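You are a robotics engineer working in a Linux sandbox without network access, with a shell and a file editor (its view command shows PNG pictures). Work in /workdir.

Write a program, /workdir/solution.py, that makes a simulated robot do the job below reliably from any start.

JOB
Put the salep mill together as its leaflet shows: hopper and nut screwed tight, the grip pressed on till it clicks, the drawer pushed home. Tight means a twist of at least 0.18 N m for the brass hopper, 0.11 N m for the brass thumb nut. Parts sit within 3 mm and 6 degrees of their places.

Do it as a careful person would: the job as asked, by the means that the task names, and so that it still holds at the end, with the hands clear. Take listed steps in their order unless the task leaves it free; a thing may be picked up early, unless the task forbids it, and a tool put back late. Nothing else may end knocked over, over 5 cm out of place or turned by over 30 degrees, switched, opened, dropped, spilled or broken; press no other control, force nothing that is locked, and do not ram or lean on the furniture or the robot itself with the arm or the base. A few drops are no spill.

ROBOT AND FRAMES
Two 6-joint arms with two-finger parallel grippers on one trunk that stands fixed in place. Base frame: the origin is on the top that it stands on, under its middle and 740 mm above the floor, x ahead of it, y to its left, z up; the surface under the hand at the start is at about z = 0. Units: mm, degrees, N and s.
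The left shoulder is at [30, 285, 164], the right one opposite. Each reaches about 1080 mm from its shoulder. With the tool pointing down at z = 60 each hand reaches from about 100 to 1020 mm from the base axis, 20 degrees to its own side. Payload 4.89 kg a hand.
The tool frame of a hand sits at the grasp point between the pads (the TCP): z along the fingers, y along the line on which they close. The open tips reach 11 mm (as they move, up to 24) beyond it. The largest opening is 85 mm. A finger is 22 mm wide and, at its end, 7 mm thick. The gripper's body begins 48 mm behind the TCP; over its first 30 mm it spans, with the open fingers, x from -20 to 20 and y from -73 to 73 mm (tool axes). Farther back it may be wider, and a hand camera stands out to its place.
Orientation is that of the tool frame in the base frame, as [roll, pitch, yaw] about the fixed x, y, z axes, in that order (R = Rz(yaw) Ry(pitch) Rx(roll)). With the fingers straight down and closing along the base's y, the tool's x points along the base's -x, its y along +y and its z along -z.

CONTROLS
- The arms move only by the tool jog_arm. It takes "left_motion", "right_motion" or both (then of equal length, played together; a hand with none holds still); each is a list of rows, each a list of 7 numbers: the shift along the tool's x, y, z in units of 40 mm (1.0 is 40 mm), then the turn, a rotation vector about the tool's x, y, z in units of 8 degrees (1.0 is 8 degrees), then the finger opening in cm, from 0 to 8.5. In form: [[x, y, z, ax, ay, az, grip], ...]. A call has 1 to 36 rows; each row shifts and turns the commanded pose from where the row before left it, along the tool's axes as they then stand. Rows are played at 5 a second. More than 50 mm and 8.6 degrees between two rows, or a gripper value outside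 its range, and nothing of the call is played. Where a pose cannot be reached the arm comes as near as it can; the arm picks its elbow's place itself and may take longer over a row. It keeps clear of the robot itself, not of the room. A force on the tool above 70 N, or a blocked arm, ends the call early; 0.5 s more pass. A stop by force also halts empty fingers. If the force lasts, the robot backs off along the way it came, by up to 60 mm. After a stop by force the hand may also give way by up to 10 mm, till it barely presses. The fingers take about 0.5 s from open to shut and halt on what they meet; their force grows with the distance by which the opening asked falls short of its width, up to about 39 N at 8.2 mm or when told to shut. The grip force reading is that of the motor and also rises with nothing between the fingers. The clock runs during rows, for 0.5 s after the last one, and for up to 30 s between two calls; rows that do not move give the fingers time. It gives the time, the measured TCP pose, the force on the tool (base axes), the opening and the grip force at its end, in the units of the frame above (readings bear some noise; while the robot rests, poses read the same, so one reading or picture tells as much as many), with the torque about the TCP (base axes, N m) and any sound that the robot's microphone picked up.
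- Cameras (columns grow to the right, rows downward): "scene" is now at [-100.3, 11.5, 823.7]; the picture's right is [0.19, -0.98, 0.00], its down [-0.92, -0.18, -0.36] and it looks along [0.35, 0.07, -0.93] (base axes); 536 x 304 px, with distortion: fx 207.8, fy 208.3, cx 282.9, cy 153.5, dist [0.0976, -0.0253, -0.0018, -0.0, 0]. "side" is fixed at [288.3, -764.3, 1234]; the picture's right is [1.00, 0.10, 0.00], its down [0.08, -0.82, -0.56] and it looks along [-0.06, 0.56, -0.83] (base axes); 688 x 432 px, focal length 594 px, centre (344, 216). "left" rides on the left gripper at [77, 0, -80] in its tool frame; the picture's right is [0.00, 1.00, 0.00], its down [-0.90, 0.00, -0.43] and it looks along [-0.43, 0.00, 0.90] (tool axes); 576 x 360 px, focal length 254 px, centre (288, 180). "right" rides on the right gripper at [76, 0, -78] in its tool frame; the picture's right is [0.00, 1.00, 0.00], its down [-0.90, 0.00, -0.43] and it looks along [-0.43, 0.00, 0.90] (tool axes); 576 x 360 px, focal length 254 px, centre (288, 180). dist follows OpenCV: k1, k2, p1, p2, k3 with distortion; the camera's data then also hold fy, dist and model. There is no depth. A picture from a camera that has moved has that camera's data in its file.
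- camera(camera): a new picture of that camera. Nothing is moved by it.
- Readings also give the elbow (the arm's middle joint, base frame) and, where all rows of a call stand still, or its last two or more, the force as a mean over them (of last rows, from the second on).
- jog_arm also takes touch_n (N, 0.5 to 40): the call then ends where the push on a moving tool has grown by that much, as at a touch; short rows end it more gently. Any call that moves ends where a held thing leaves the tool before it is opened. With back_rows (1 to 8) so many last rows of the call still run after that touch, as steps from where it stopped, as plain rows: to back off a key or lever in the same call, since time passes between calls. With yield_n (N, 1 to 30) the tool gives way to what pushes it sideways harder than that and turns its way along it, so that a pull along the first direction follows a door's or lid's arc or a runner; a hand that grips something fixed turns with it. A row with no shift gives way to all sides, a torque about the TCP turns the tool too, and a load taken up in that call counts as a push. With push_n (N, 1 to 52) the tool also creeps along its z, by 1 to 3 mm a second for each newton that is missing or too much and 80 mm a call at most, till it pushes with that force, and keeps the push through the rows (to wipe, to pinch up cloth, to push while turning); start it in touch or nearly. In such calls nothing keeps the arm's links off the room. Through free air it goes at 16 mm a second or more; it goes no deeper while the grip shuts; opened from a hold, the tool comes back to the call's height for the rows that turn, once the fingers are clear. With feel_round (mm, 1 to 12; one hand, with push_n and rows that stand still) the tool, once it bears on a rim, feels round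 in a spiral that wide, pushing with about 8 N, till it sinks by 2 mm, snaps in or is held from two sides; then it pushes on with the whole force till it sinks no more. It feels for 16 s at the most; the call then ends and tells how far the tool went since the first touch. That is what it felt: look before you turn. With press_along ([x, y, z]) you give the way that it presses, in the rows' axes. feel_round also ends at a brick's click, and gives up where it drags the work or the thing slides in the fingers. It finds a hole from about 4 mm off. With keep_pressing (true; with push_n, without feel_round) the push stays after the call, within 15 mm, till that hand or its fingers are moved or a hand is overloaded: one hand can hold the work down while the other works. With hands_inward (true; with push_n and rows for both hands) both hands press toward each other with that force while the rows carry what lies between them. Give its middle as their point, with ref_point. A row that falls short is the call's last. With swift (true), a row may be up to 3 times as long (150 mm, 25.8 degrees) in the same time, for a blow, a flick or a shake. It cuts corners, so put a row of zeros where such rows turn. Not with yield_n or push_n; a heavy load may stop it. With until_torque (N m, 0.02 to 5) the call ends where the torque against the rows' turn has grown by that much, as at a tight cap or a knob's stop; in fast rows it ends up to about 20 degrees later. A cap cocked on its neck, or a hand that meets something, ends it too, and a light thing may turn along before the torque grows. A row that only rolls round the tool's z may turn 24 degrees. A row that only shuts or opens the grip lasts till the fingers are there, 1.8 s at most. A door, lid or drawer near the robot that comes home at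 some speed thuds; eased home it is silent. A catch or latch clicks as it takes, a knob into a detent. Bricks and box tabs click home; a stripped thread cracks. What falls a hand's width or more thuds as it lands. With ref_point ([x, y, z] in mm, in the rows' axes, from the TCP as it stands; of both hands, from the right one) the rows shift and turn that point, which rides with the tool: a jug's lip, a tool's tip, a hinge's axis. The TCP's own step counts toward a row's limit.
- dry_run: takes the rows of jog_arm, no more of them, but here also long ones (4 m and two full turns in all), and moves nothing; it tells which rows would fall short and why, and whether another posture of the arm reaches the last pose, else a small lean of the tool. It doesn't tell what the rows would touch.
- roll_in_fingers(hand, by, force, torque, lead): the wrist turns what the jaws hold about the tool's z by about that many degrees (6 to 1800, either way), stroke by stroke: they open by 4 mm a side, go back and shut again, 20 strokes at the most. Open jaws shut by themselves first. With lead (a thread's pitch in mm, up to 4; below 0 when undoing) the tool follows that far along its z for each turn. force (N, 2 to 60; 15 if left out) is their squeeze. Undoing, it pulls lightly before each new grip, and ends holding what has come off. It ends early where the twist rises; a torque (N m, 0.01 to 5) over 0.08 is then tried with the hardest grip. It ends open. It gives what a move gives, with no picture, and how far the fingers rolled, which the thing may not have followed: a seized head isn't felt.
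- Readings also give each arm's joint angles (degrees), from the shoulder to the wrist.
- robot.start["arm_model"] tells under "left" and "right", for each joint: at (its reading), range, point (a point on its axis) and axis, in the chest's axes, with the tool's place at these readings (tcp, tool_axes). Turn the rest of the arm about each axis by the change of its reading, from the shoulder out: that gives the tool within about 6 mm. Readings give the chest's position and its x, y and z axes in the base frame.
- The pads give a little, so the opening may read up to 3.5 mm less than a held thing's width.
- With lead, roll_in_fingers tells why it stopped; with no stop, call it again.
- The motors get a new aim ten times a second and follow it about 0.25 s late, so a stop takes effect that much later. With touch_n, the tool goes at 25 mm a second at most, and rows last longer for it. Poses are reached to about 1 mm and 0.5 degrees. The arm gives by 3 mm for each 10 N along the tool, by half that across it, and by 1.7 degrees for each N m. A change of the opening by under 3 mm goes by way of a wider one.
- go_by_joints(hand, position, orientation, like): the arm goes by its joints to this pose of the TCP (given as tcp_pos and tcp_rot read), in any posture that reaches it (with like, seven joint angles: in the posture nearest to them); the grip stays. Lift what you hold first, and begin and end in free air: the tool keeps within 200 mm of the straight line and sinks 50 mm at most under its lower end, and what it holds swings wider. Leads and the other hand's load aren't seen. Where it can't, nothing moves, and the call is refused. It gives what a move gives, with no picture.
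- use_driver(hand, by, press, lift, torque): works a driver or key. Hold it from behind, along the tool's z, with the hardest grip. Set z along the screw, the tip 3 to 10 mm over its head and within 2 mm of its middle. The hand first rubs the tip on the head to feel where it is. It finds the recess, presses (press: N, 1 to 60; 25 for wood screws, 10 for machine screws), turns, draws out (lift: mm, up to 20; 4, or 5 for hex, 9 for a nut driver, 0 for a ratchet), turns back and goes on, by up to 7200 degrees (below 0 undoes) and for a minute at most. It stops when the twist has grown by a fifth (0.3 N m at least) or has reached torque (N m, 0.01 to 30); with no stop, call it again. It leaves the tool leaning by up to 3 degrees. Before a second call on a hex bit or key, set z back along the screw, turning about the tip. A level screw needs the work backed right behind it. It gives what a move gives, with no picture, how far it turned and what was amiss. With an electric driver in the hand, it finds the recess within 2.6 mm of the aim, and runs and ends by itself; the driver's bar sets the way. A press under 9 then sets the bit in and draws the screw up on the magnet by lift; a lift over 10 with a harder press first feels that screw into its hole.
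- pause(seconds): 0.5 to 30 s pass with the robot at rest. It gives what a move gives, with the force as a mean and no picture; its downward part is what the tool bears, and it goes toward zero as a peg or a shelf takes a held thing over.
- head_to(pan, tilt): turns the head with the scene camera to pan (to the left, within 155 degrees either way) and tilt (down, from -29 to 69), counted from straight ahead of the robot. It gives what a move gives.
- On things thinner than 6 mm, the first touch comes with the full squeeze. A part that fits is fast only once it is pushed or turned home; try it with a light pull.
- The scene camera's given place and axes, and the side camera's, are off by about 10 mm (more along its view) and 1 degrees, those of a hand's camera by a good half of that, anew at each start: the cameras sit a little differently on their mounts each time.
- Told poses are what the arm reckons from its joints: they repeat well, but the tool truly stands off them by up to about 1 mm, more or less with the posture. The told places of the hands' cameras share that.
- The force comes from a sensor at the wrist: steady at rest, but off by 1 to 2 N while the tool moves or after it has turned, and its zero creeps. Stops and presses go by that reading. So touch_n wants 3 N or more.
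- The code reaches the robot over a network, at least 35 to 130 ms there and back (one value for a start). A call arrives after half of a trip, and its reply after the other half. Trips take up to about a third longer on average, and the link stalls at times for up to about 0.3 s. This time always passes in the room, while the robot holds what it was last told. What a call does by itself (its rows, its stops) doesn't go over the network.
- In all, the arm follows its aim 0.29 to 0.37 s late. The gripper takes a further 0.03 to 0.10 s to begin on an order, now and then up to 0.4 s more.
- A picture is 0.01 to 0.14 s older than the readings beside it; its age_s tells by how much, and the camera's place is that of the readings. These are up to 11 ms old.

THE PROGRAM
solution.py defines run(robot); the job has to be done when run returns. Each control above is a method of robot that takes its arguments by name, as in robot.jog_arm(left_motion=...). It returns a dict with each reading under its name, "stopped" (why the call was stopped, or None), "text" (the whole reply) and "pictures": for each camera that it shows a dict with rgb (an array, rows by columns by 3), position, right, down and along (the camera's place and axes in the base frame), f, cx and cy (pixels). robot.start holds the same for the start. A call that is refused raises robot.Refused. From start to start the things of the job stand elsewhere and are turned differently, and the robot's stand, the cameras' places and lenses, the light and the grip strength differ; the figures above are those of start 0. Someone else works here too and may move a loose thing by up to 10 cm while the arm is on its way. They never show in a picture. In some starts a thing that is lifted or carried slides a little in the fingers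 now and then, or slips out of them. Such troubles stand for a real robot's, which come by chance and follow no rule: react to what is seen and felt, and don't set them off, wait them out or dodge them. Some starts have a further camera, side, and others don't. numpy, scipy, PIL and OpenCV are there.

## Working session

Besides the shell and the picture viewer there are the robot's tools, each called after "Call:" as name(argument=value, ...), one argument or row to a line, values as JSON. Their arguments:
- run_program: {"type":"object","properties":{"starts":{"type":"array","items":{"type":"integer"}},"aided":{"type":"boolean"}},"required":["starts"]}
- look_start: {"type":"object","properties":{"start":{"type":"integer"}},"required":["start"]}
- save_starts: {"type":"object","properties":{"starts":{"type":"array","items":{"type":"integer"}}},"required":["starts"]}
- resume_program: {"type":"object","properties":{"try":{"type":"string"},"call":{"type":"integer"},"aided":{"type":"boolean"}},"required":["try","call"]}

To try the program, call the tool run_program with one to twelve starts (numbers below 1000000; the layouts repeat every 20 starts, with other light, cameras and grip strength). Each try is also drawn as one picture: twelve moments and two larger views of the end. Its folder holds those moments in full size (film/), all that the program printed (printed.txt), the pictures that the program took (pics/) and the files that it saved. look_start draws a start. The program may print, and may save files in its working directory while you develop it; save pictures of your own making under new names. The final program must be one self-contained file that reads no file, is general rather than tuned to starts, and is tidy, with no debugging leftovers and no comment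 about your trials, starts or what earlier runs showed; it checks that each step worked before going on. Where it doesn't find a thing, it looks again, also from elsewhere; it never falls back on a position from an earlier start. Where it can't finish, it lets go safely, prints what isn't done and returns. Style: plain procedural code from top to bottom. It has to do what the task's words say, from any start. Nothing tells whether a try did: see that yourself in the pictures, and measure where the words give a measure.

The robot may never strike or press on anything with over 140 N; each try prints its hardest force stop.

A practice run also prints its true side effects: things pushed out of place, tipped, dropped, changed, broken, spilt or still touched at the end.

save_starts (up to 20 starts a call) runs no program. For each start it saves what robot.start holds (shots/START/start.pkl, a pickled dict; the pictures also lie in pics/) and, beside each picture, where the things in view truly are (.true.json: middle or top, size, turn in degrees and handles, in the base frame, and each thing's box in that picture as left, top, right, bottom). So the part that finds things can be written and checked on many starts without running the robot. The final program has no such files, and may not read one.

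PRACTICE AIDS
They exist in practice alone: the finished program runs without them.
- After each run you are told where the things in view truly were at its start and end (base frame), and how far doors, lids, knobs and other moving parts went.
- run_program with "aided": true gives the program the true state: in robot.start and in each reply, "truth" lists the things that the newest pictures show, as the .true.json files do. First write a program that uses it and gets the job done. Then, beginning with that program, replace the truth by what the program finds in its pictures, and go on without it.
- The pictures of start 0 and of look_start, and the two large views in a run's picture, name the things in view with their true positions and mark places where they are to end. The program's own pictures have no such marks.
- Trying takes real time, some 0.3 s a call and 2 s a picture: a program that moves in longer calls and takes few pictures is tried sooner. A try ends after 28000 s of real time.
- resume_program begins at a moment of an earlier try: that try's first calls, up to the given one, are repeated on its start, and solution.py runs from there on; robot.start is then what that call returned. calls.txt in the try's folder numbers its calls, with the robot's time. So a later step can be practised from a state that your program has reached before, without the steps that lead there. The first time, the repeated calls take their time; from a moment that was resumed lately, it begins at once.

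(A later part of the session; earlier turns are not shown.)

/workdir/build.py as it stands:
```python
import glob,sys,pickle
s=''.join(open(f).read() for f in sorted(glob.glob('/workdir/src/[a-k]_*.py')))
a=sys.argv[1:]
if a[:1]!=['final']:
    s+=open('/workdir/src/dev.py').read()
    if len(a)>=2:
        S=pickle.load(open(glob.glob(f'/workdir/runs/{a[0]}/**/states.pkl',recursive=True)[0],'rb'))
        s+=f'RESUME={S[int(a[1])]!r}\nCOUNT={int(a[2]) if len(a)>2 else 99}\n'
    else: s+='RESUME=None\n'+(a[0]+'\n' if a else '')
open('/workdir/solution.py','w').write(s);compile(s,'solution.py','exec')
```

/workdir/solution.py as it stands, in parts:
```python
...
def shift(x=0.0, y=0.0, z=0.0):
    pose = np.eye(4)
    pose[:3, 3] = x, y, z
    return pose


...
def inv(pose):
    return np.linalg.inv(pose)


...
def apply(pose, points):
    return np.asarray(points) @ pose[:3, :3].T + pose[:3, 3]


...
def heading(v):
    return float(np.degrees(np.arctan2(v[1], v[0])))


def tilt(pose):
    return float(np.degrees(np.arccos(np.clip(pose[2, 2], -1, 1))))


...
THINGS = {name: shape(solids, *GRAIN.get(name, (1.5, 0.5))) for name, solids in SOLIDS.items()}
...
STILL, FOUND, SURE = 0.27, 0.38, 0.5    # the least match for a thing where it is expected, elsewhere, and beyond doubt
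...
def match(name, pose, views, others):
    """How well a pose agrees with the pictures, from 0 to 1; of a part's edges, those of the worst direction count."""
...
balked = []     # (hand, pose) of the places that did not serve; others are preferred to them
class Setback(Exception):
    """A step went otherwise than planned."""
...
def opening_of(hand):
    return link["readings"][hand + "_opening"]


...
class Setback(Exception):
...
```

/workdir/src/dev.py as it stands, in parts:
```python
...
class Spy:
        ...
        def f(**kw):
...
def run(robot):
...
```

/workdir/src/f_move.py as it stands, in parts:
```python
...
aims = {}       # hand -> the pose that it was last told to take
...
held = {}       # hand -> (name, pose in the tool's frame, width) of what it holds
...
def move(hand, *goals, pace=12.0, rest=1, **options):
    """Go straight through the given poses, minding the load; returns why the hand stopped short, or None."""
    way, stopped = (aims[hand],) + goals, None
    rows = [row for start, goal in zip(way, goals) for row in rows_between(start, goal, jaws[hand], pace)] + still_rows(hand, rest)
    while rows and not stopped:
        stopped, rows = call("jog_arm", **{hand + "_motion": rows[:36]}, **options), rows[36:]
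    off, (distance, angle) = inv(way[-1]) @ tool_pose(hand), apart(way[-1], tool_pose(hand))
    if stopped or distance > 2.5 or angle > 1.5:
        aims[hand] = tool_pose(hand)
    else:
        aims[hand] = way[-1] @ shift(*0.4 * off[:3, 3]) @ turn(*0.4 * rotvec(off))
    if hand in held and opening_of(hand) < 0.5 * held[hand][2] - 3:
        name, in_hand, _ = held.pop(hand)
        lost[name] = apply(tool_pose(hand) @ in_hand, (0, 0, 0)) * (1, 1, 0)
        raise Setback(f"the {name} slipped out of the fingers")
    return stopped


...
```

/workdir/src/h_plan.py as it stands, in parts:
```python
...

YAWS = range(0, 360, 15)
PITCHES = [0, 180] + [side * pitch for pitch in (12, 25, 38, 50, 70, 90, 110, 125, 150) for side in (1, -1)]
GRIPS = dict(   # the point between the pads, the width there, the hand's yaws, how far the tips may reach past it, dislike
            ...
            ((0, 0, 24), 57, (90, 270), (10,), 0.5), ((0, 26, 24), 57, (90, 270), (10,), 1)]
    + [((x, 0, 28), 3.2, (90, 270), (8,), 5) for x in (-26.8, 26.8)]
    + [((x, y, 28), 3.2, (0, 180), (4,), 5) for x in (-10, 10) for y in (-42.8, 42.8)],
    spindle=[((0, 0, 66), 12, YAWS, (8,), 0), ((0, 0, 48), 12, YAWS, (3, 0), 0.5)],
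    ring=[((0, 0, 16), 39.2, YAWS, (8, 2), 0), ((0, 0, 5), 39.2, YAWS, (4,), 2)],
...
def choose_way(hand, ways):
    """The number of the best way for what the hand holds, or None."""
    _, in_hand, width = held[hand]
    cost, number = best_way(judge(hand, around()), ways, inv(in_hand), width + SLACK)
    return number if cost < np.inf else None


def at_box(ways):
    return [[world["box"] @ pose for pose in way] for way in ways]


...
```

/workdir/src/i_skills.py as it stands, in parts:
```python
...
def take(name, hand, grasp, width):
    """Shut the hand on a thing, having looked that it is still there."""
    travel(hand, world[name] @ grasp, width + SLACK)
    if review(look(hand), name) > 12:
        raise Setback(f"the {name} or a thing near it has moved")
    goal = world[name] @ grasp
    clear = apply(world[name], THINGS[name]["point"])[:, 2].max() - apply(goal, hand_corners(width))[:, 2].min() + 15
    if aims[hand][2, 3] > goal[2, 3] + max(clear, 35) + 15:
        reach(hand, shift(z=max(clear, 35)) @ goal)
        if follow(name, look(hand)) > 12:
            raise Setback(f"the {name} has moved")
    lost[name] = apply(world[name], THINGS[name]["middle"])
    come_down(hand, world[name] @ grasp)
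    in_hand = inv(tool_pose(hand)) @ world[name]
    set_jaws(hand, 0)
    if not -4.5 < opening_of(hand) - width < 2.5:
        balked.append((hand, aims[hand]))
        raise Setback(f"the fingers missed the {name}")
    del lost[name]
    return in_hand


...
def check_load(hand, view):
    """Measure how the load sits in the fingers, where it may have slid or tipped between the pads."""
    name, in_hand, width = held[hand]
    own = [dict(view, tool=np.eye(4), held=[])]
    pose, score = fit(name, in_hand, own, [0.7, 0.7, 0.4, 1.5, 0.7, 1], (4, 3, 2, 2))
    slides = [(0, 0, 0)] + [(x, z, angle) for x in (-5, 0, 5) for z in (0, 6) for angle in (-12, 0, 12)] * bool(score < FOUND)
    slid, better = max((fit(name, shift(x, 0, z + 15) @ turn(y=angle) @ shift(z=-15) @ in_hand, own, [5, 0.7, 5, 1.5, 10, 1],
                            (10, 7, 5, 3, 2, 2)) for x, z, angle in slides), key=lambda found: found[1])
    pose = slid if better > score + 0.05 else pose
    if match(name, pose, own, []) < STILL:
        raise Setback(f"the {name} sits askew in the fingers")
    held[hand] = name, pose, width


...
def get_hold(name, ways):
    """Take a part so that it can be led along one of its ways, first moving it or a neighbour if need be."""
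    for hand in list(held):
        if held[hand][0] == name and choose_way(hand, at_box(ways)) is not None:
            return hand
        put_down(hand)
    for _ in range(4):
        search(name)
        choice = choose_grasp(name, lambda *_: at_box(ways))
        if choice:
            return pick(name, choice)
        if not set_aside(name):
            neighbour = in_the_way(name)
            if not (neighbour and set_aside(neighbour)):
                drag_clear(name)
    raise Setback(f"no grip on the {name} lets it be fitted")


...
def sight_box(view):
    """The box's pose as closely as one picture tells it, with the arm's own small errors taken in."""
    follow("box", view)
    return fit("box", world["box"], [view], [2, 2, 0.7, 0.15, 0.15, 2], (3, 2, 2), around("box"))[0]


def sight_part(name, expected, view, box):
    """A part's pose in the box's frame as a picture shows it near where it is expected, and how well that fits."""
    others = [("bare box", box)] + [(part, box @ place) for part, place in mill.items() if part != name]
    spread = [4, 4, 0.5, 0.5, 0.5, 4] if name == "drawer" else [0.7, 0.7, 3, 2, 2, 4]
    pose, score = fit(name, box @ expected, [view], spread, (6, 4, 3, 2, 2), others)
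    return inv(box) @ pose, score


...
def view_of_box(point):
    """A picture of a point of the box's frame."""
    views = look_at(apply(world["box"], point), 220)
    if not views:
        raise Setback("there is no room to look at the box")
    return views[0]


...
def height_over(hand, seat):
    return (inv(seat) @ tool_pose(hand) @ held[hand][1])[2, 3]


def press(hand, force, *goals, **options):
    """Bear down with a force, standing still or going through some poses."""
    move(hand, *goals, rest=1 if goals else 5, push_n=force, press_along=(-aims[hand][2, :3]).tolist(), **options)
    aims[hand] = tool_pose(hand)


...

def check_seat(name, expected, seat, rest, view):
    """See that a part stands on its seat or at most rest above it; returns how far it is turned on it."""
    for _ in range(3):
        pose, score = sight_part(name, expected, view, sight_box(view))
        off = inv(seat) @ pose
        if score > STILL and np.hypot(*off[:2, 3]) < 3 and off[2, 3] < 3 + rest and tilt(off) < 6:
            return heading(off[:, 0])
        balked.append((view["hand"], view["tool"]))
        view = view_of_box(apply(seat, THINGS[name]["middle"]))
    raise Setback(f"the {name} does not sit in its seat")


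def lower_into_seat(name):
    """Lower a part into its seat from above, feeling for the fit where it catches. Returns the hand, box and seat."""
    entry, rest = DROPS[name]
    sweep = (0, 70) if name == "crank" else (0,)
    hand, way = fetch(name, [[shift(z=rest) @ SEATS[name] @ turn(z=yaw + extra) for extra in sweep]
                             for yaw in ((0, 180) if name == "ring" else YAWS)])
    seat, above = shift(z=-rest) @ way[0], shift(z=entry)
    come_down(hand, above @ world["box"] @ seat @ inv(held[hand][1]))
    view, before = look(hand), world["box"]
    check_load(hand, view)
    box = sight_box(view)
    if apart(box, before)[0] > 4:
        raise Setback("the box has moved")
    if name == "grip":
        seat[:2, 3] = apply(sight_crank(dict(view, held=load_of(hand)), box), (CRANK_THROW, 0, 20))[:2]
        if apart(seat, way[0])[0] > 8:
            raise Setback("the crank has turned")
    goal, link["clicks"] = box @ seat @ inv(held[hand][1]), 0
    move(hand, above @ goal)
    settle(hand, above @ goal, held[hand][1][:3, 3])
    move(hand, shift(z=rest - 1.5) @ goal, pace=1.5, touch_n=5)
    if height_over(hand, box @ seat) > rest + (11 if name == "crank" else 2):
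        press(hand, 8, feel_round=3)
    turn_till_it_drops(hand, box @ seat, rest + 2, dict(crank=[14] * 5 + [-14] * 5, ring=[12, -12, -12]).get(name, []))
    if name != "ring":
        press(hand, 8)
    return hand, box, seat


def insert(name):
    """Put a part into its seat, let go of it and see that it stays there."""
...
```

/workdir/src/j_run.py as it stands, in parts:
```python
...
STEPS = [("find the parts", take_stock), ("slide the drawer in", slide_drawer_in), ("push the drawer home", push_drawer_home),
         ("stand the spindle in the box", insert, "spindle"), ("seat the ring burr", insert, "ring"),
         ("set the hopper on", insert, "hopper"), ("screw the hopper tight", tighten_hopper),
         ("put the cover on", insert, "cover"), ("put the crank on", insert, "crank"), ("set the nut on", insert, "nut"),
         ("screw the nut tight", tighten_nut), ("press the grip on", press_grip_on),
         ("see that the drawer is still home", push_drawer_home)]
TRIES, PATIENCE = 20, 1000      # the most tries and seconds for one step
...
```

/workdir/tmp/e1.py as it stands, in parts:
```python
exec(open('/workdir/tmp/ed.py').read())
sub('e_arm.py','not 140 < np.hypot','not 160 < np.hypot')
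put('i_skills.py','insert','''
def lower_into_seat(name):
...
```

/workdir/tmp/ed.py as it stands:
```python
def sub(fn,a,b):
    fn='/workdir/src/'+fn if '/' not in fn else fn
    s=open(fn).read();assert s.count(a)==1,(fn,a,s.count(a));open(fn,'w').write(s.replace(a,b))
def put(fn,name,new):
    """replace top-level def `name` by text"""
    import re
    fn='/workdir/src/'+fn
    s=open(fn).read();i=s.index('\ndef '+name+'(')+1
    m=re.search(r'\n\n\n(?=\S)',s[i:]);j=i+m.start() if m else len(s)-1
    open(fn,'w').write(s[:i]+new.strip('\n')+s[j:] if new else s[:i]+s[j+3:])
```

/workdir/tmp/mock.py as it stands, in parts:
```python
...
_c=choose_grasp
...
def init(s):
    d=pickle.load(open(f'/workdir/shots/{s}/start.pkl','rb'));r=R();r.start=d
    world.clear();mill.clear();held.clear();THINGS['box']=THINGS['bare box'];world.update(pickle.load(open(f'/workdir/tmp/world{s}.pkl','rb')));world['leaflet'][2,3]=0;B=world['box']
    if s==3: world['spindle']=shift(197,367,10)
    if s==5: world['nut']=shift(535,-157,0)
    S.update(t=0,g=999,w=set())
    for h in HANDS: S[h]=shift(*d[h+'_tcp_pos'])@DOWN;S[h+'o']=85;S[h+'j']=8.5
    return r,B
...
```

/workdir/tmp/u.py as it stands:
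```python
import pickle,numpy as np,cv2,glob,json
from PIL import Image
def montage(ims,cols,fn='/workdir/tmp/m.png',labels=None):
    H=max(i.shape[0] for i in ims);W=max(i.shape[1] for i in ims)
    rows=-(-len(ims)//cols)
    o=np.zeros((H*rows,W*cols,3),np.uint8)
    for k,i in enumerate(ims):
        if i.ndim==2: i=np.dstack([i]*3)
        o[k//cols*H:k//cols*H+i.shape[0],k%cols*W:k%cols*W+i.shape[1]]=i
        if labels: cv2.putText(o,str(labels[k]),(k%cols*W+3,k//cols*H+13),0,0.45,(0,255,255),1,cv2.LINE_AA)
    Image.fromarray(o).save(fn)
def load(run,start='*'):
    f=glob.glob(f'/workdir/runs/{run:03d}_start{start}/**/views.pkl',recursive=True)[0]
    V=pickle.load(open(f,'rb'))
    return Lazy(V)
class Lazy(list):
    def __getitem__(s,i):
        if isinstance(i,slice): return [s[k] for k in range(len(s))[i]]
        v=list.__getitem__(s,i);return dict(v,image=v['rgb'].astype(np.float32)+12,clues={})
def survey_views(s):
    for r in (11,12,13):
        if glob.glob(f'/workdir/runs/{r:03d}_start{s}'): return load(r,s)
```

```bash
cd /workdir && export OMP_NUM_THREADS=1 OPENBLAS_NUM_THREADS=1 && cat > tmp/e2.py <<'E'
exec(open('/workdir/tmp/ed.py').read())
sub('i_skills.py','''    if height_over(hand, box @ seat) > rest + (11 if name == "crank" else 2):
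        press(hand, 8, feel_round=3)
''','''    for options in ({}, dict(feel_round=3)):
        if height_over(hand, box @ seat) > rest + (11 if name == "crank" else 2):
            press(hand, 8, **options)
''')
sub('i_skills.py','''    if match(name, pose, own, []) < STILL:
''','''    if match(name, pose, own, []) < STILL or abs(opening_of(hand) - width) > 4.5:
''')
put('i_skills.py','check_seat','''
def check_seat(name, expected, seat, rest, view):
    """See that a part stands on its seat or at most rest above it; returns how far it is turned on it."""
    centred, leeway = shift(*(seat - expected)[:2, 3]) @ expected, 4.5 if name in ("crank", "nut") else 3
    for _ in range(3):
        box = sight_box(view)
        pose, score = max((sight_part(name, start, view, box) for start in (centred, expected)), key=lambda found: found[1])
        off = inv(seat) @ pose
        if score > STILL and np.hypot(*off[:2, 3]) < leeway and off[2, 3] < 3 + rest and tilt(off) < 6:
            return heading(off[:, 0])
        balked.append((view["hand"], view["tool"]))
        view = view_of_box(apply(seat, THINGS[name]["middle"]))
    raise Setback(f"the {name} does not sit in its seat")
''')
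E
python tmp/e2.py && python build.py final && python -m pyflakes solution.py 2>&1 | head; wc solution.py; awk 'length>135' solution.py | wc -l; grep -n "open(\|pickle\|truth" solution.py; df -h /workdir | tail -1; du -sh runs; free -m
```

```text
python3.13: No module named pyflakes
 1830 12079 92454 solution.py
3
/dev/vda        252G  6.2G   75G   8% /
4.4G	runs
               total        used        free      shared  buff/cache   available
Mem:            3984         341        2083          13        1790        3643
Swap:              0           0           0
```

Call:
run_program(
  starts=[101,105,106,107,110,113],
)

```text
start 101: the program ran to its end; ended at 869 s after 317 calls; force stops 0; side effects: none; picture: runs/021_start101/film.png
truly, at the start (base frame, mm): mill box middle [412.0, 94.0, 40.0], turned 88.0 degrees; powder drawer middle [457.0, 487.0, 22.0], turned 179.0 degrees; burr spindle middle [219.0, 186.0, 53.0], turned 146.0 degrees; ring burr middle [475.0, 349.0, 20.0], turned 127.0 degrees; hopper cover middle [443.0, -107.0, 21.0], turned 14.0 degrees; mill crank middle [445.0, -275.0, 13.0], turned -176.0 degrees; brass hopper middle [270.0, 305.0, 38.0], turned 133.0 degrees; brass thumb nut middle [387.0, -188.0, 20.0], turned 23.0 degrees; wooden grip middle [367.0, -252.0, 16.0], turned -117.0 degrees; mill leaflet middle [623.0, 87.0, 133.0], turned -90.0 degrees; burr board middle [372.0, 343.0, 16.0], turned -88.0 degrees; crank board middle [378.0, -122.0, 16.0], turned -90.0 degrees
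truly, at the end (base frame, mm): mill box middle [363.0, 94.0, 40.0], turned 64.0 degrees; powder drawer middle [376.0, 88.0, 39.0], turned 64.0 degrees; burr spindle middle [363.0, 94.0, 112.0], turned -65.0 degrees; ring burr middle [363.0, 94.0, 80.0], turned 64.0 degrees; hopper cover middle [364.0, 94.0, 130.0], turned 50.0 degrees; mill crank middle [379.0, 126.0, 155.0], turned 63.0 degrees; brass hopper middle [363.0, 94.0, 98.0], turned -10.0 degrees; brass thumb nut middle [363.0, 94.0, 163.0], turned 135.0 degrees; wooden grip middle [396.0, 159.0, 168.0], turned -97.0 degrees; burr board middle [372.0, 343.0, 16.0], turned -88.0 degrees; purple t-shirt middle [317.0, -645.0, 29.0], its own corners (two of the hem, then the upper outer ends) [[338.0, -596.0, 2.0], [332.0, -662.0, 1.0], [336.0, -728.0, 1.0], [280.0, -579.0, 1.0]], the middle of its top edge [306.0, -697.0, 24.0], 20% lying open
The mill is put together.

start 105: the program ran to its end; ended at 955 s after 366 calls; force stops 0; side effects: none; picture: runs/021_start105/film.png
truly, at the start (base frame, mm): mill box middle [314.0, 93.0, 40.0], turned -91.0 degrees; powder drawer middle [381.0, 389.0, 27.0], turned 130.0 degrees; burr spindle middle [201.0, 257.0, 53.0], turned 6.0 degrees; ring burr middle [398.0, 224.0, 20.0], turned -116.0 degrees; hopper cover middle [379.0, -69.0, 21.0], turned 61.0 degrees; mill crank middle [232.0, -112.0, 19.0], turned 57.0 degrees; brass hopper middle [196.0, 163.0, 28.0], turned -92.0 degrees; brass thumb nut middle [535.0, -157.0, 10.0], turned -11.0 degrees; wooden grip middle [355.0, -211.0, 26.0], turned 55.0 degrees; mill leaflet middle [620.0, 93.0, 133.0], turned -90.0 degrees; crank board middle [378.0, -122.0, 16.0],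 turned -90.0 degrees; burr board middle [342.0, 323.0, 16.0], turned -90.0 degrees
truly, at the end (base frame, mm): mill box middle [314.0, 93.0, 40.0], turned -92.0 degrees; powder drawer middle [300.0, 93.0, 39.0], turned -92.0 degrees; burr spindle middle [314.0, 92.0, 112.0], turned 139.0 degrees; ring burr middle [314.0, 93.0, 80.0], turned -92.0 degrees; hopper cover middle [314.0, 93.0, 130.0], turned 75.0 degrees; mill crank middle [312.0, 56.0, 155.0], turned -92.0 degrees; brass hopper middle [314.0, 93.0, 98.0], turned -105.0 degrees; brass thumb nut middle [314.0, 91.0, 163.0], turned 155.0 degrees; wooden grip middle [311.0, 19.0, 168.0], turned -44.0 degrees; burr board middle [342.0, 323.0, 16.0], turned -90.0 degrees; purple t-shirt middle [317.0, -645.0, 29.0], its own corners (two of the hem, then the upper outer ends) [[338.0, -596.0, 2.0], [332.0, -662.0, 1.0], [336.0, -728.0, 1.0], [280.0, -579.0, 1.0]], the middle of its top edge [306.0, -697.0, 24.0], 20% lying open
Setback: the drawer has moved.
Setback: the drawer or a thing near it has moved.
Setback: the grip did not click home.
The mill is put together.

start 106: the program ran to its end; ended at 982 s after 334 calls; force stops 0; side effects: none; picture: runs/021_start106/film.png
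truly, at the start (base frame, mm): mill box middle [245.0, 46.0, 40.0], turned -93.0 degrees; powder drawer middle [221.0, 226.0, 27.0], turned -40.0 degrees; burr spindle middle [323.0, 262.0, 63.0], turned 86.0 degrees; ring burr middle [174.0, 368.0, 17.0], turned 109.0 degrees; hopper cover middle [388.0, -184.0, 21.0], turned 1.0 degrees; mill crank middle [267.0, -119.0, 23.0], turned -128.0 degrees; brass hopper middle [412.0, 51.0, 28.0], turned 150.0 degrees; brass thumb nut middle [351.0, -93.0, 10.0], turned 153.0 degrees; wooden grip middle [243.0, -254.0, 26.0], turned -169.0 degrees; mill leaflet middle [572.0, 34.0, 133.0], turned -91.0 degrees; burr board middle [298.0, 265.0, 16.0], turned -92.0 degrees; crank board middle [289.0, -193.0, 16.0], turned -106.0 degrees
truly, at the end (base frame, mm): mill box middle [244.0, 47.0, 40.0], turned -98.0 degrees; powder drawer middle [229.0, 49.0, 39.0], turned -97.0 degrees; burr spindle middle [244.0, 47.0, 112.0], turned 73.0 degrees; ring burr middle [244.0, 48.0, 80.0], turned 83.0 degrees; hopper cover middle [244.0, 47.0, 130.0], turned -14.0 degrees; mill crank middle [240.0, 11.0, 155.0], turned -97.0 degrees; brass hopper middle [244.0, 47.0, 98.0], turned 136.0 degrees; brass thumb nut middle [244.0, 47.0, 163.0], turned 93.0 degrees; wooden grip middle [235.0, -25.0, 168.0], turned -87.0 degrees
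Setback: the cover has moved.
Setback: the cover or a thing near it has moved.
The mill is put together.

start 107: the program ran to its end; ended at 957 s after 348 calls; force stops 0; side effects: none; picture: runs/021_start107/film.png
truly, at the start (base frame, mm): mill box middle [338.0, 99.0, 40.0], turned -87.0 degrees; powder drawer middle [281.0, 367.0, 27.0], turned 57.0 degrees; burr spindle middle [477.0, 171.0, 53.0], turned -159.0 degrees; ring burr middle [406.0, 350.0, 20.0], turned -175.0 degrees; hopper cover middle [200.0, 107.0, 11.0], turned 177.0 degrees; mill crank middle [268.0, -170.0, 23.0], turned -26.0 degrees; brass hopper middle [285.0, 243.0, 38.0], turned -112.0 degrees; brass thumb nut middle [280.0, -78.0, 20.0], turned -170.0 degrees; wooden grip middle [344.0, -133.0, 26.0], turned -138.0 degrees; mill leaflet middle [633.0, 54.0, 133.0], turned -91.0 degrees; crank board middle [341.0, -144.0, 16.0], turned -77.0 degrees; burr board middle [378.0, 308.0, 16.0], turned -90.0 degrees
truly, at the end (base frame, mm): mill box middle [338.0, 100.0, 40.0], turned -97.0 degrees; powder drawer middle [323.0, 101.0, 39.0], turned -97.0 degrees; burr spindle middle [338.0, 100.0, 112.0], turned 15.0 degrees; ring burr middle [337.0, 100.0, 80.0], turned -97.0 degrees; hopper cover middle [338.0, 100.0, 130.0], turned -159.0 degrees; mill crank middle [334.0, 64.0, 155.0], turned -96.0 degrees; brass hopper middle [338.0, 100.0, 98.0], turned -162.0 degrees; brass thumb nut middle [338.0, 99.0, 163.0], turned -84.0 degrees; wooden grip middle [330.0, 28.0, 168.0], turned -109.0 degrees; burr board middle [378.0, 308.0, 16.0], turned -90.0 degrees; purple t-shirt middle [317.0, -645.0, 29.0], its own corners (two of the hem, then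 the upper outer ends) [[338.0, -596.0, 2.0], [332.0, -662.0, 1.0], [336.0, -728.0, 1.0], [280.0, -579.0, 1.0]], the middle of its top edge [306.0, -697.0, 24.0], 20% lying open
The mill is put together.

start 110: the program ran to its end; ended at 1453 s after 521 calls; force stops 0; side effects: none; picture: runs/021_start110/film.png
truly, at the start (base frame, mm): mill box middle [338.0, 55.0, 40.0], turned -90.0 degrees; powder drawer middle [233.0, 359.0, 27.0], turned 165.0 degrees; burr spindle middle [357.0, 420.0, 53.0], turned -114.0 degrees; ring burr middle [466.0, 80.0, 10.0], turned 179.0 degrees; hopper cover middle [394.0, -100.0, 21.0], turned 8.0 degrees; mill crank middle [211.0, 52.0, 13.0], turned 42.0 degrees; brass hopper middle [310.0, 248.0, 38.0], turned 34.0 degrees; brass thumb nut middle [421.0, -281.0, 20.0], turned 161.0 degrees; wooden grip middle [328.0, -282.0, 26.0], turned -160.0 degrees; mill leaflet middle [630.0, 16.0, 133.0], turned -90.0 degrees; crank board middle [343.0, -186.0, 16.0], turned -94.0 degrees; burr board middle [349.0, 293.0, 16.0], turned -73.0 degrees
truly, at the end (base frame, mm): mill box middle [337.0, 56.0, 40.0], turned -86.0 degrees; powder drawer middle [322.0, 56.0, 39.0], turned -86.0 degrees; burr spindle middle [337.0, 56.0, 112.0], turned 86.0 degrees; ring burr middle [337.0, 57.0, 80.0], turned -85.0 degrees; hopper cover middle [337.0, 56.0, 130.0], turned 14.0 degrees; mill crank middle [340.0, 20.0, 155.0], turned -85.0 degrees; brass hopper middle [337.0, 56.0, 98.0], turned -12.0 degrees; brass thumb nut middle [337.0, 55.0, 163.0], turned -41.0 degrees; wooden grip middle [343.0, -17.0, 168.0], turned -115.0 degrees; burr board middle [349.0, 293.0, 16.0], turned -73.0 degrees
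Setback: the drawer sits askew in the fingers.
Setback: the drawer sits askew in the fingers.
Setback: the drawer sits askew in the fingers.
Setback: the drawer is not where it was.
Setback: the drawer sits askew in the fingers.
Setback: the drawer sits askew in the fingers.
Setback: the drawer sits askew in the fingers.
Setback: the drawer sits askew in the fingers.
Setback: the drawer sits askew in the fingers.
Setback: the drawer sits askew in the fingers.
Setback: the drawer can't be brought to its place as it is held.
Setback: the drawer or a thing near it has moved.
The mill is put together.

start 113: the program ran to its end; ended at 913 s after 324 calls; force stops 0; side effects: none; picture: runs/021_start113/film.png
truly, at the start (base frame, mm): mill box middle [164.0, -10.0, 40.0], turned 84.0 degrees; powder drawer middle [107.0, 169.0, 22.0], turned -108.0 degrees; burr spindle middle [338.0, 213.0, 63.0], turned 159.0 degrees; ring burr middle [372.0, 280.0, 20.0], turned -143.0 degrees; hopper cover middle [360.0, -292.0, 21.0], turned 6.0 degrees; mill crank middle [232.0, -129.0, 23.0], turned 172.0 degrees; brass hopper middle [370.0, 59.0, 28.0], turned -11.0 degrees; brass thumb nut middle [220.0, -288.0, 20.0], turned -82.0 degrees; wooden grip middle [44.0, -213.0, 12.0], turned 90.0 degrees; mill leaflet middle [520.0, -7.0, 133.0], turned -90.0 degrees; burr board middle [278.0, 208.0, 16.0], turned -90.0 degrees
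truly, at the end (base frame, mm): mill box middle [163.0, -11.0, 40.0], turned 87.0 degrees; powder drawer middle [177.0, -11.0, 39.0], turned 86.0 degrees; burr spindle middle [163.0, -11.0, 112.0], turned -41.0 degrees; ring burr middle [163.0, -11.0, 80.0], turned -93.0 degrees; hopper cover middle [163.0, -11.0, 130.0], turned 53.0 degrees; mill crank middle [165.0, 24.0, 155.0], turned 86.0 degrees; brass hopper middle [163.0, -11.0, 98.0], turned -67.0 degrees; brass thumb nut middle [163.0, -11.0, 163.0], turned 15.0 degrees; wooden grip middle [168.0, 61.0, 169.0], turned -158.0 degrees
Setback: the cover slipped out of the fingers.
The mill is put together.
```

View /workdir/runs/021_start110/film.png

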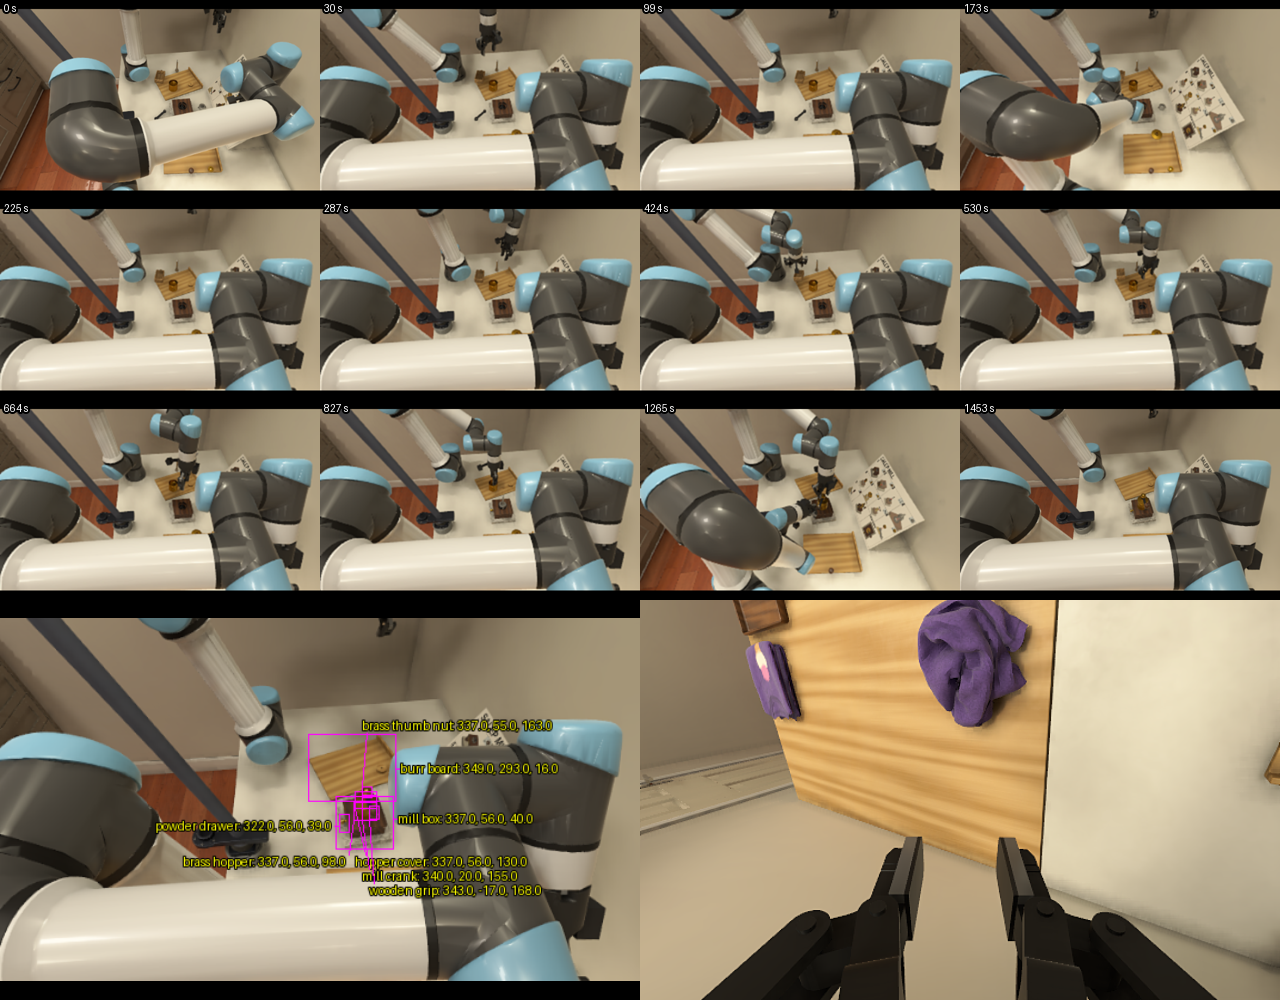

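```bash
cd /workdir && ls runs/021_start110/pics | head -8; ls runs/021_start110/pics | wc -l; sed -n 40,46p runs/021_start110/calls.txt; cat runs/021_start110/pics/$(ls runs/021_start110/pics | grep json | sed -n 25p) | head -c 700
```

```text
000_left.json
000_left.png
000_right.json
000_right.png
000_scene.json
000_scene.png
000_side.json
000_side.png
268
40 138.1 s jog_arm
41 141.8 s jog_arm
42 141.9 s camera
43 145.8 s jog_arm
44 150.5 s jog_arm
45 150.5 s camera
46 163.5 s jog_arm
{"position": [125.9, -23.9, 149.9], "right": [-0.6584, 0.7527, -0.0005], "down": [0.68, 0.5951, 0.4285], "along": [0.3228, 0.2818, -0.9036], "f": 253.5, "cx": 288.0, "cy": 180.0, "age_s": 0.102}
```

```bash
cd /workdir && cat > tmp/strip.py <<'E'
# strip.py run/start first last [cols] [width]
import sys;sys.path.insert(0,'/workdir/tmp')
from u import *
r,s=sys.argv[1].split('/');F=sorted(glob.glob(f'/workdir/runs/{int(r):03d}_start{s}/pics/*.png'))[4:]
idx=eval(sys.argv[2]);cols=int(sys.argv[3]);w=1440//cols
F=[F[i] for i in idx]
montage([cv2.resize(np.array(Image.open(f).convert('RGB')),(w,w*5//8),interpolation=cv2.INTER_AREA) for f in F],cols,labels=[f'{i} '+f.split('/')[-1][:5] for i,f in zip(idx,F)])
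E
python tmp/strip.py 21/110 "range(18,82)" 8
```

```text
(no output)
```

View /workdir/tmp/m.png

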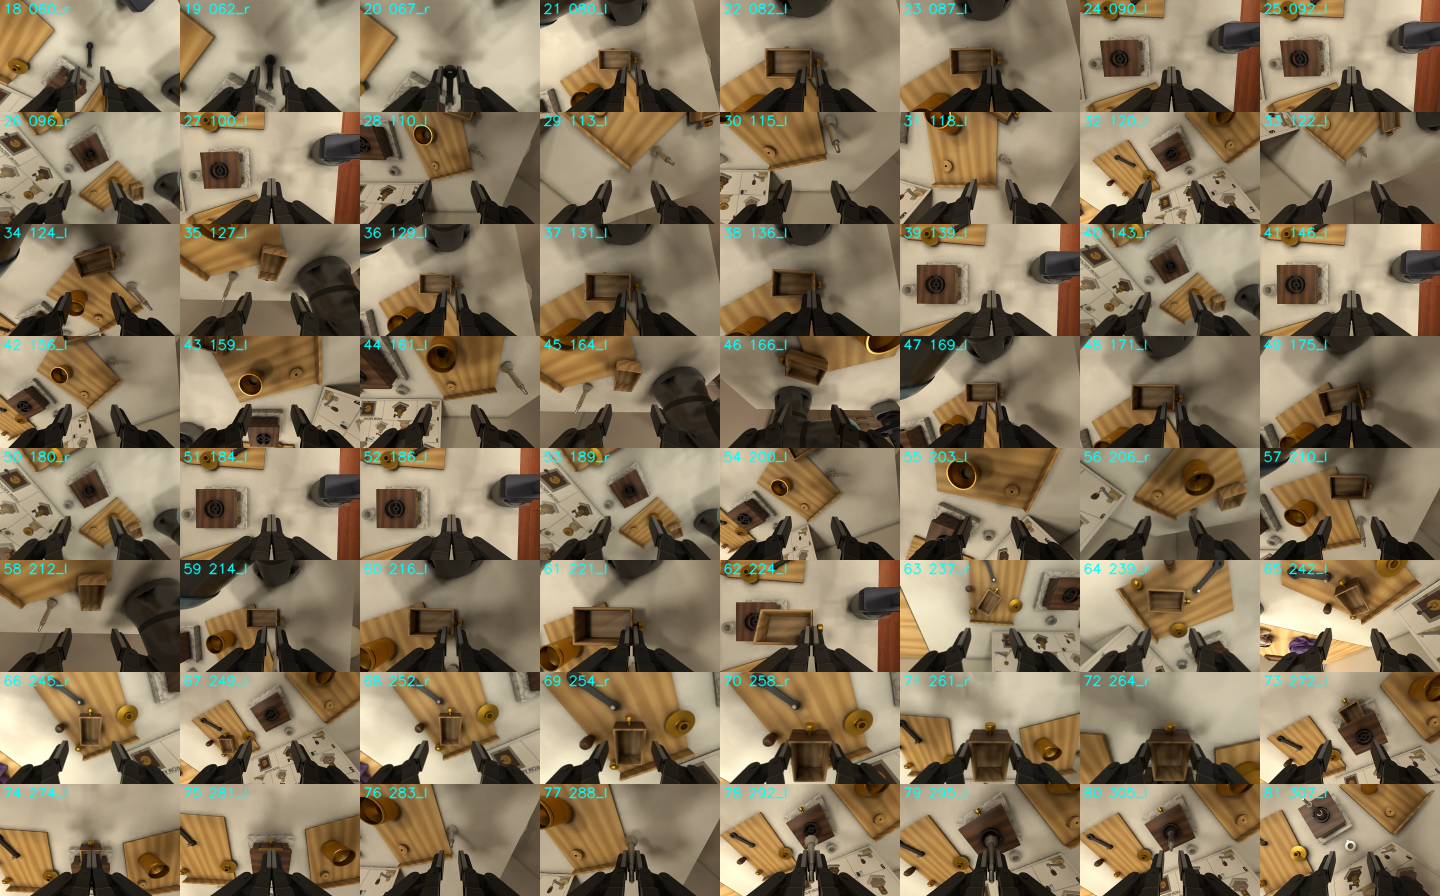

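```bash
cd /workdir && python tmp/strip.py 21/110 "[22,23,37,38,48,49,60,61]" 4; grep -n "choose_grasp drawer" -A14 runs/020_start70/log.txt | head -16 | cut -c1-170; grep -h "choose_grasp drawer" runs/01[679]_*/log.txt runs/020*/log.txt | cut -c23-90 | sort | uniq -c | awk '{print $2,$3,$4,$5,$6,$7}' | sort | uniq -c | sort -rn | head -20
```

```text
72:# choose_grasp drawer left [-18.7, -42.8, 46.6] y-0.0 t155.0 [ 14. 181. 149.  22.  12. -28.] 
73-54 jog_ right=14 146.3 [417.3, -455.5, 406.4] [-145.1, -0.1, 175.0] [-2.3, -2.3, -0.3] [0.32, -0.25, 0.26] 32.4 0.1 
74-55 jog_ left_=10 149.2 [260.5, 386.6, 158.6] [-180.0, -25.0, 164.5] [0.6, 1.6, -2.6] [-0.17, 0.23, 0.07] 13.2 0.1 
75-56 came camer=left 149.2       view 18
76-# follow drawer [0.56] d2.8 [229.8, 351.4, 12.4] y164.5 t2.0 ERR [-0.4, 0.6, 2.6] true y165.0 t0 
77-57 jog_ left_=7 152.4 [259.9, 386.1, 94.5] [178.7, -26.7, 165.2] [-0.4, 2.6, -2.0] [-0.31, 0.09, 0.12] 13.2 0.1 
78-58 came camer=left 152.4       view 19
79-# follow drawer [0.45, 0.34, 0.44, 0.32] d2.8 [230.1, 351.9, 13.3] y164.7 t4.2 ERR [-0.4, 0.3, 3.9] true y165.0 t0 
80-59 jog_ left_=9 touch=6 157.1 [259.9, 384.5, 62.3] [175.8, -26.0, 166.5] [-0.1, -0.3, 0.5] [0.03, -0.06, -0.05] 13.2 0.1 
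81-60 jog_ left_=3 158.7 [259.7, 384.4, 62.4] [175.7, -26.2, 166.5] [-0.1, -0.1, -0.3] [-0.02, 0.08, -0.05] 4.3 18.6 
82-61 jog_ left_=5 160.6 [259.8, 384.5, 107.7] [175.5, -26.2, 166.6] [0.1, -0.1, -1.1] [0.04, 0.06, -0.04] 4.0 18.3 
83-62 came camer=left 160.6       view 20
84-# load drawer [0.48, 0.57] [-1.4, 0.7, 3.1] [0.1, 0.5, -0.2]  ERR [-0.4, 1.4, 2.9] true y165.0 t4
85-63 jog_ left_=4 162.6 [259.7, 384.2, 186.3] [175.5, -26.2, 166.6] [-0.1, -0.2, -1.7] [0.07, 0.07, -0.05] 4.0 18.3 
86-64 jog_ left_=17 166.8 [191.7, 73.8, 181.1] [-179.9, -24.4, -89.9] [-1.4, -1.8, 8.4] [0.79, -0.13, 0.14] 4.0 17.9 
     24 left [0.0, -26.0, 33.8] y90.0 t180.0
      4 left [-0.0, -28.0, 33.6] y90.0 t168.0
      3 left [0.0, -24.0, 33.6] y90.0 t168.0
      3 left [-18.7, -42.8, 46.6] y-0.0 t155.0
      3 left [-0.0, -4.0, 12.6] y90.0 t55.0
      3 left [-0.0, -32.0, 31.7] y90.0 t142.0
      2 left [0.0, -24.0, 33.6] y-90.0 t168.0
      2 left [-14.3, -42.8, 48.1] y-0.0 t168.0
      2 left [-0.0, -30.1, 32.9] y90.0 t155.0
      1 right [-0.0, 21.1, 15.5] y-90.0 t30.0
      1 left [14.3, -42.8, 48.1] y180.0 t168.0
      1 left [0.0, -26.0, 33.8] y-90.0 t180.0
      1 left [-0.0, -38.9, 14.9] y-90.0 t55.0
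      1 left [-0.0, -37.5, 27.4] y-90.0 t142.0
      1 left [-0.0, -32.0, 31.7] y-90.0 t142.0
      1 left [-0.0, -28.0, 33.6] y-90.0 t168.0
```

View /workdir/tmp/m.png

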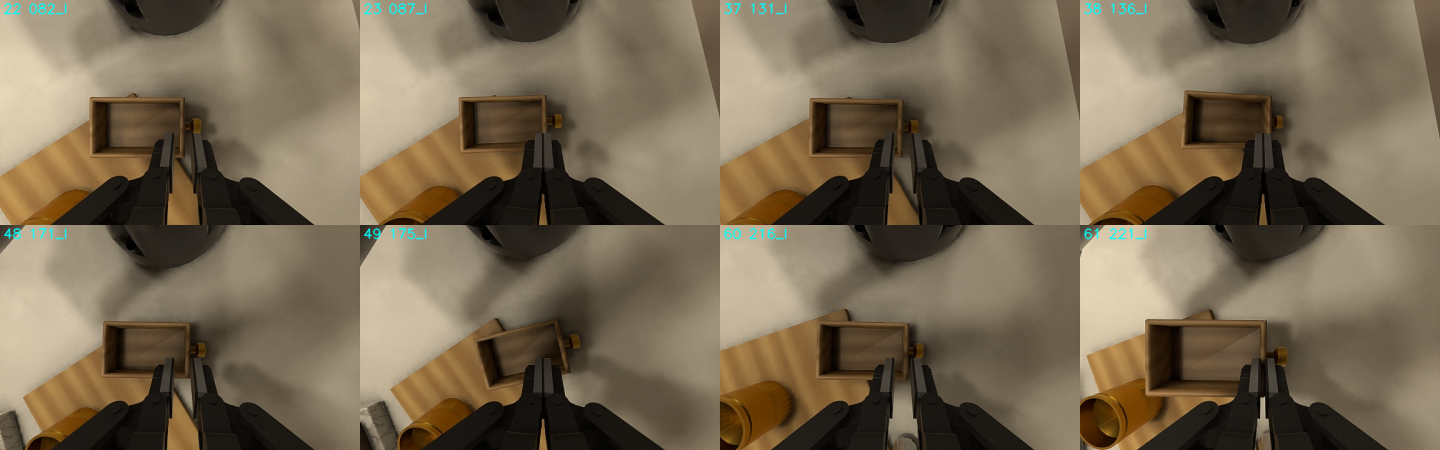

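```bash
cd /workdir && export OMP_NUM_THREADS=1 OPENBLAS_NUM_THREADS=1 && cat > tmp/e3.py <<'E'
exec(open('/workdir/tmp/ed.py').read())
sub('h_plan.py','''    + [((x, 0, 28), 3.2, (90, 270), (8,), 5) for x in (-26.8, 26.8)]
    + [((x, y, 28), 3.2, (0, 180), (4,), 5) for x in (-10, 10) for y in (-42.8, 42.8)],
''','''    + [((x, 0, 26), 3.2, (90, 270), (11, 6), 4) for x in (-26.8, 26.8)]
    + [((x, 42.8, 26), 3.2, (0, 180), (11, 6), 5) for x in (-8, 0, 8)]
    + [((x, -42.8, 28), 3.2, (0, 180), (4,), 10) for x in (-10, 10)],
''')
sub('f_move.py','opening_of(hand) < 0.5 * held[hand][2] - 3:','opening_of(hand) < max(0.5 * held[hand][2] - 3, 1):')
sub('i_skills.py','''        if held[hand][0] == name and choose_way(hand, at_box(ways)) is not None:''','''        if held[hand][0] == name and held[hand][2] > THIN and choose_way(hand, at_box(ways)) is not None:''')
sub('i_skills.py','''choose_grasp(name, lambda *_: at_box(ways))''','''choose_grasp(name, lambda _, width: at_box(ways) if width > THIN else [])''')
sub('h_plan.py','''YAWS = range(0, 360, 15)
''','''THIN = 6.0      # a grip on something thinner serves to move a part, but is too unsteady for fitting it
YAWS = range(0, 360, 15)
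''')
E
python tmp/e3.py; cat tmp/mc.py; cat > tmp/t1.py <<'E'
import sys;sys.argv=['x']
exec(open('/workdir/tmp/mock.py').read())
def choose_grasp(n,w):
    r=_c(n,w);print(n[:3],r and f'{r[0][0]}{180-tilt(r[1]):.0f} {r[1][:3,3].round()}',end=' ');return r
for s in (10,):
    r,B=init(s);STEPS[0]=('',lambda:0);STEPS[:]=STEPS[:3];TRIES=2;run(r)
E
python tmp/t1.py
```

```text
exec(open('/workdir/tmp/mock.py').read())
choose_grasp=_c
EV=[]
def wrapf(n,f):
    g=globals()[n]
    def h(*a): r=g(*a);EV.append(f(*a));return r
    globals()[n]=h
_dc=drag_clear
def drag_clear(n):
    global move
    m=move;G=[]
    def move(h,*g,**k):
        if k.get('pace')==2: G.append(g[0][:3,3]-aims[h][:3,3])
        return m(h,*g,**k)
    try: _dc(n)
    finally: move=m
    world[n]=shift(*G[0]*.7)@world[n]
wrapf('pick',lambda n,c:f'{n[:2]*(n!=N)}{c[0][0]}{180-tilt(c[1]):.0f}');wrapf('put_down',lambda h:f'>{tilt(world[N]):.0f}');wrapf('drag_clear',lambda n:'DRAG')
def case(N,k):
    rng=np.random.default_rng(k);r,B=init(k%20);lost.clear();balked.clear();link.update(robot=r,readings=r.start,clicks=0)
    for h in HANDS: S[h]=aims[h]=parking(h);jaws[h]=85
    link['readings']=r.rd()
    for p in PARTS[:PARTS.index(N)]: world.pop(p);mill[p]=SEATS[p]
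    if mill: add_to_mill(p,SEATS[p])
    else: make_room()
    L=(FALLEN[N]+UPRIGHT*(N!='spindle'));L=L[k%len(L)];c=world[N][:3,3]
    while 1:
        P=resting(N,shift(*(c+rng.normal(0,75,3)))@turn(z=rng.uniform(0,360))@turn(*L));q=apply(P,THINGS[N]['skin'])
        feet=np.vstack([arm_links(h,aims[h])[0] for h in HANDS]+[CAMERA_POST])
        if np.ptp(ground(q))==0 and cKDTree(cloud(around(N))).query(q)[0].min()>2 and not overlaps(N,P,around(N)) and ball_gap(np.c_[q,0*q[:,0]],feet)>0 and q[:,0].min()>0: break
    world[N]=P;EV.clear();rest=DROPS.get(N,(0,0))[1]
    ways=[[shift(0,o,2)@SEATS[N] for o in(-98,-46)]] if N=='drawer' else [[shift(z=rest)@SEATS[N]@turn(z=y+e) for e in((0,70) if N=='crank' else(0,))] for y in((0,180) if N=='ring' else YAWS)]
    return L,P,ways
if sys.argv[0].endswith('mc.py'):
  for N in sys.argv[2:]:
    print(N,end=': ');import collections;C=collections.Counter()
    for k in eval(sys.argv[1]):
        L,P,ways=case(N,k);t=time.time()
        try: get_hold(N,ways)
        except Setback as e: EV.append(f'FAIL {str(e)[:12]} {P[:3,3].round().astype(int)}')
        C[len([e for e in EV if e[0]!='>'])]+=1
        if len(EV)>3 or 'FAIL' in EV[-1]: print(f"{k} t{tilt(P):.0f}{'xy'[L[0]==0]}",*EV,*[f'{time.time()-t:.0f}s']*(time.time()-t>8),end=' | ',flush=True)
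    print(dict(C))
cra r0 [-1.  0. 26.] dra None dra l38 [ 0. 32. 32.] dra r0 [  0. -26.  34.] The mill is put together.
```

```bash
cd /workdir && export OMP_NUM_THREADS=1 OPENBLAS_NUM_THREADS=1 && python - <<'E'
exec(open('/workdir/tmp/ed.py').read())
sub('f_move.py','''        raise Setback(f"the {name} slipped out''','''        balked.append((hand, aims[hand]))
        raise Setback(f"the {name} slipped out''')
E
python build.py && (timeout 500 python tmp/mock.py 0 1 2 3 4 5 6 7 8 9 > /tmp/m1.txt 2>&1 & timeout 500 python tmp/mock.py 10 11 12 13 14 15 16 17 18 19 > /tmp/m2.txt 2>&1; wait; cat /tmp/m1.txt /tmp/m2.txt | sed 's/([0-9]*s) //g; s/spi .*The mill is put together.*/OK/' | tr '\n' '|')
```

```text
0: dra None dra l25 dra l0 OK|1: box l0 dra l0 OK|2: dra l0 OK|3: dra l12 OK|4: hop l0 dra l38 OK|5: hop l0 dra l0 OK|6: dra l0 OK|7: cov l0 dra l12 OK|8: dra l25 OK|9: dra l0 OK|10: cra r0 dra None dra l38 dra r0 OK|11: dra None dra l25 dra r0 OK|12: dra l0 OK|13: dra l12 OK|14: dra l12 OK|15: box l0 dra l0 OK|16: dra l12 OK|17: hop l0 dra l0 OK|18: box l0 dra l12 OK|19: dra l0 OK|
```

```bash
cd /workdir && export OMP_NUM_THREADS=1 OPENBLAS_NUM_THREADS=1 && (timeout 550 python tmp/mc.py "range(0,24)" drawer > /tmp/m1.txt 2>&1 & timeout 550 python tmp/mc.py "range(24,48)" drawer > /tmp/m2.txt 2>&1; wait; cat /tmp/m1.txt /tmp/m2.txt | cut -c1-1200)
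```

```text
drawer: 1 t180x l125 >68 r50 >0 l0 18s | 9 t180x l150 >90 l38 >0 l0 24s | 13 t180x l125 >68 l38 >0 l0 16s | 16 t90y DRAG DRAG DRAG DRAG FAIL no grip on t [161 336  28] 22s | 17 t180x l125 >68 l38 >0 l0 17s | 21 t180x l125 >68 r50 >0 l0 20s | {2: 13, 3: 5, 1: 5, 5: 1}
drawer: 29 t180x l125 >68 l50 >0 l0 14s | 33 t180x l125 >68 l38 >0 l0 19s | 37 t180x l125 >68 l38 >0 l0 17s | 41 t180x l125 >68 r50 >0 l0 18s | 45 t180x l125 >68 r38 >0 r0 25s | {2: 14, 3: 5, 1: 5}
```

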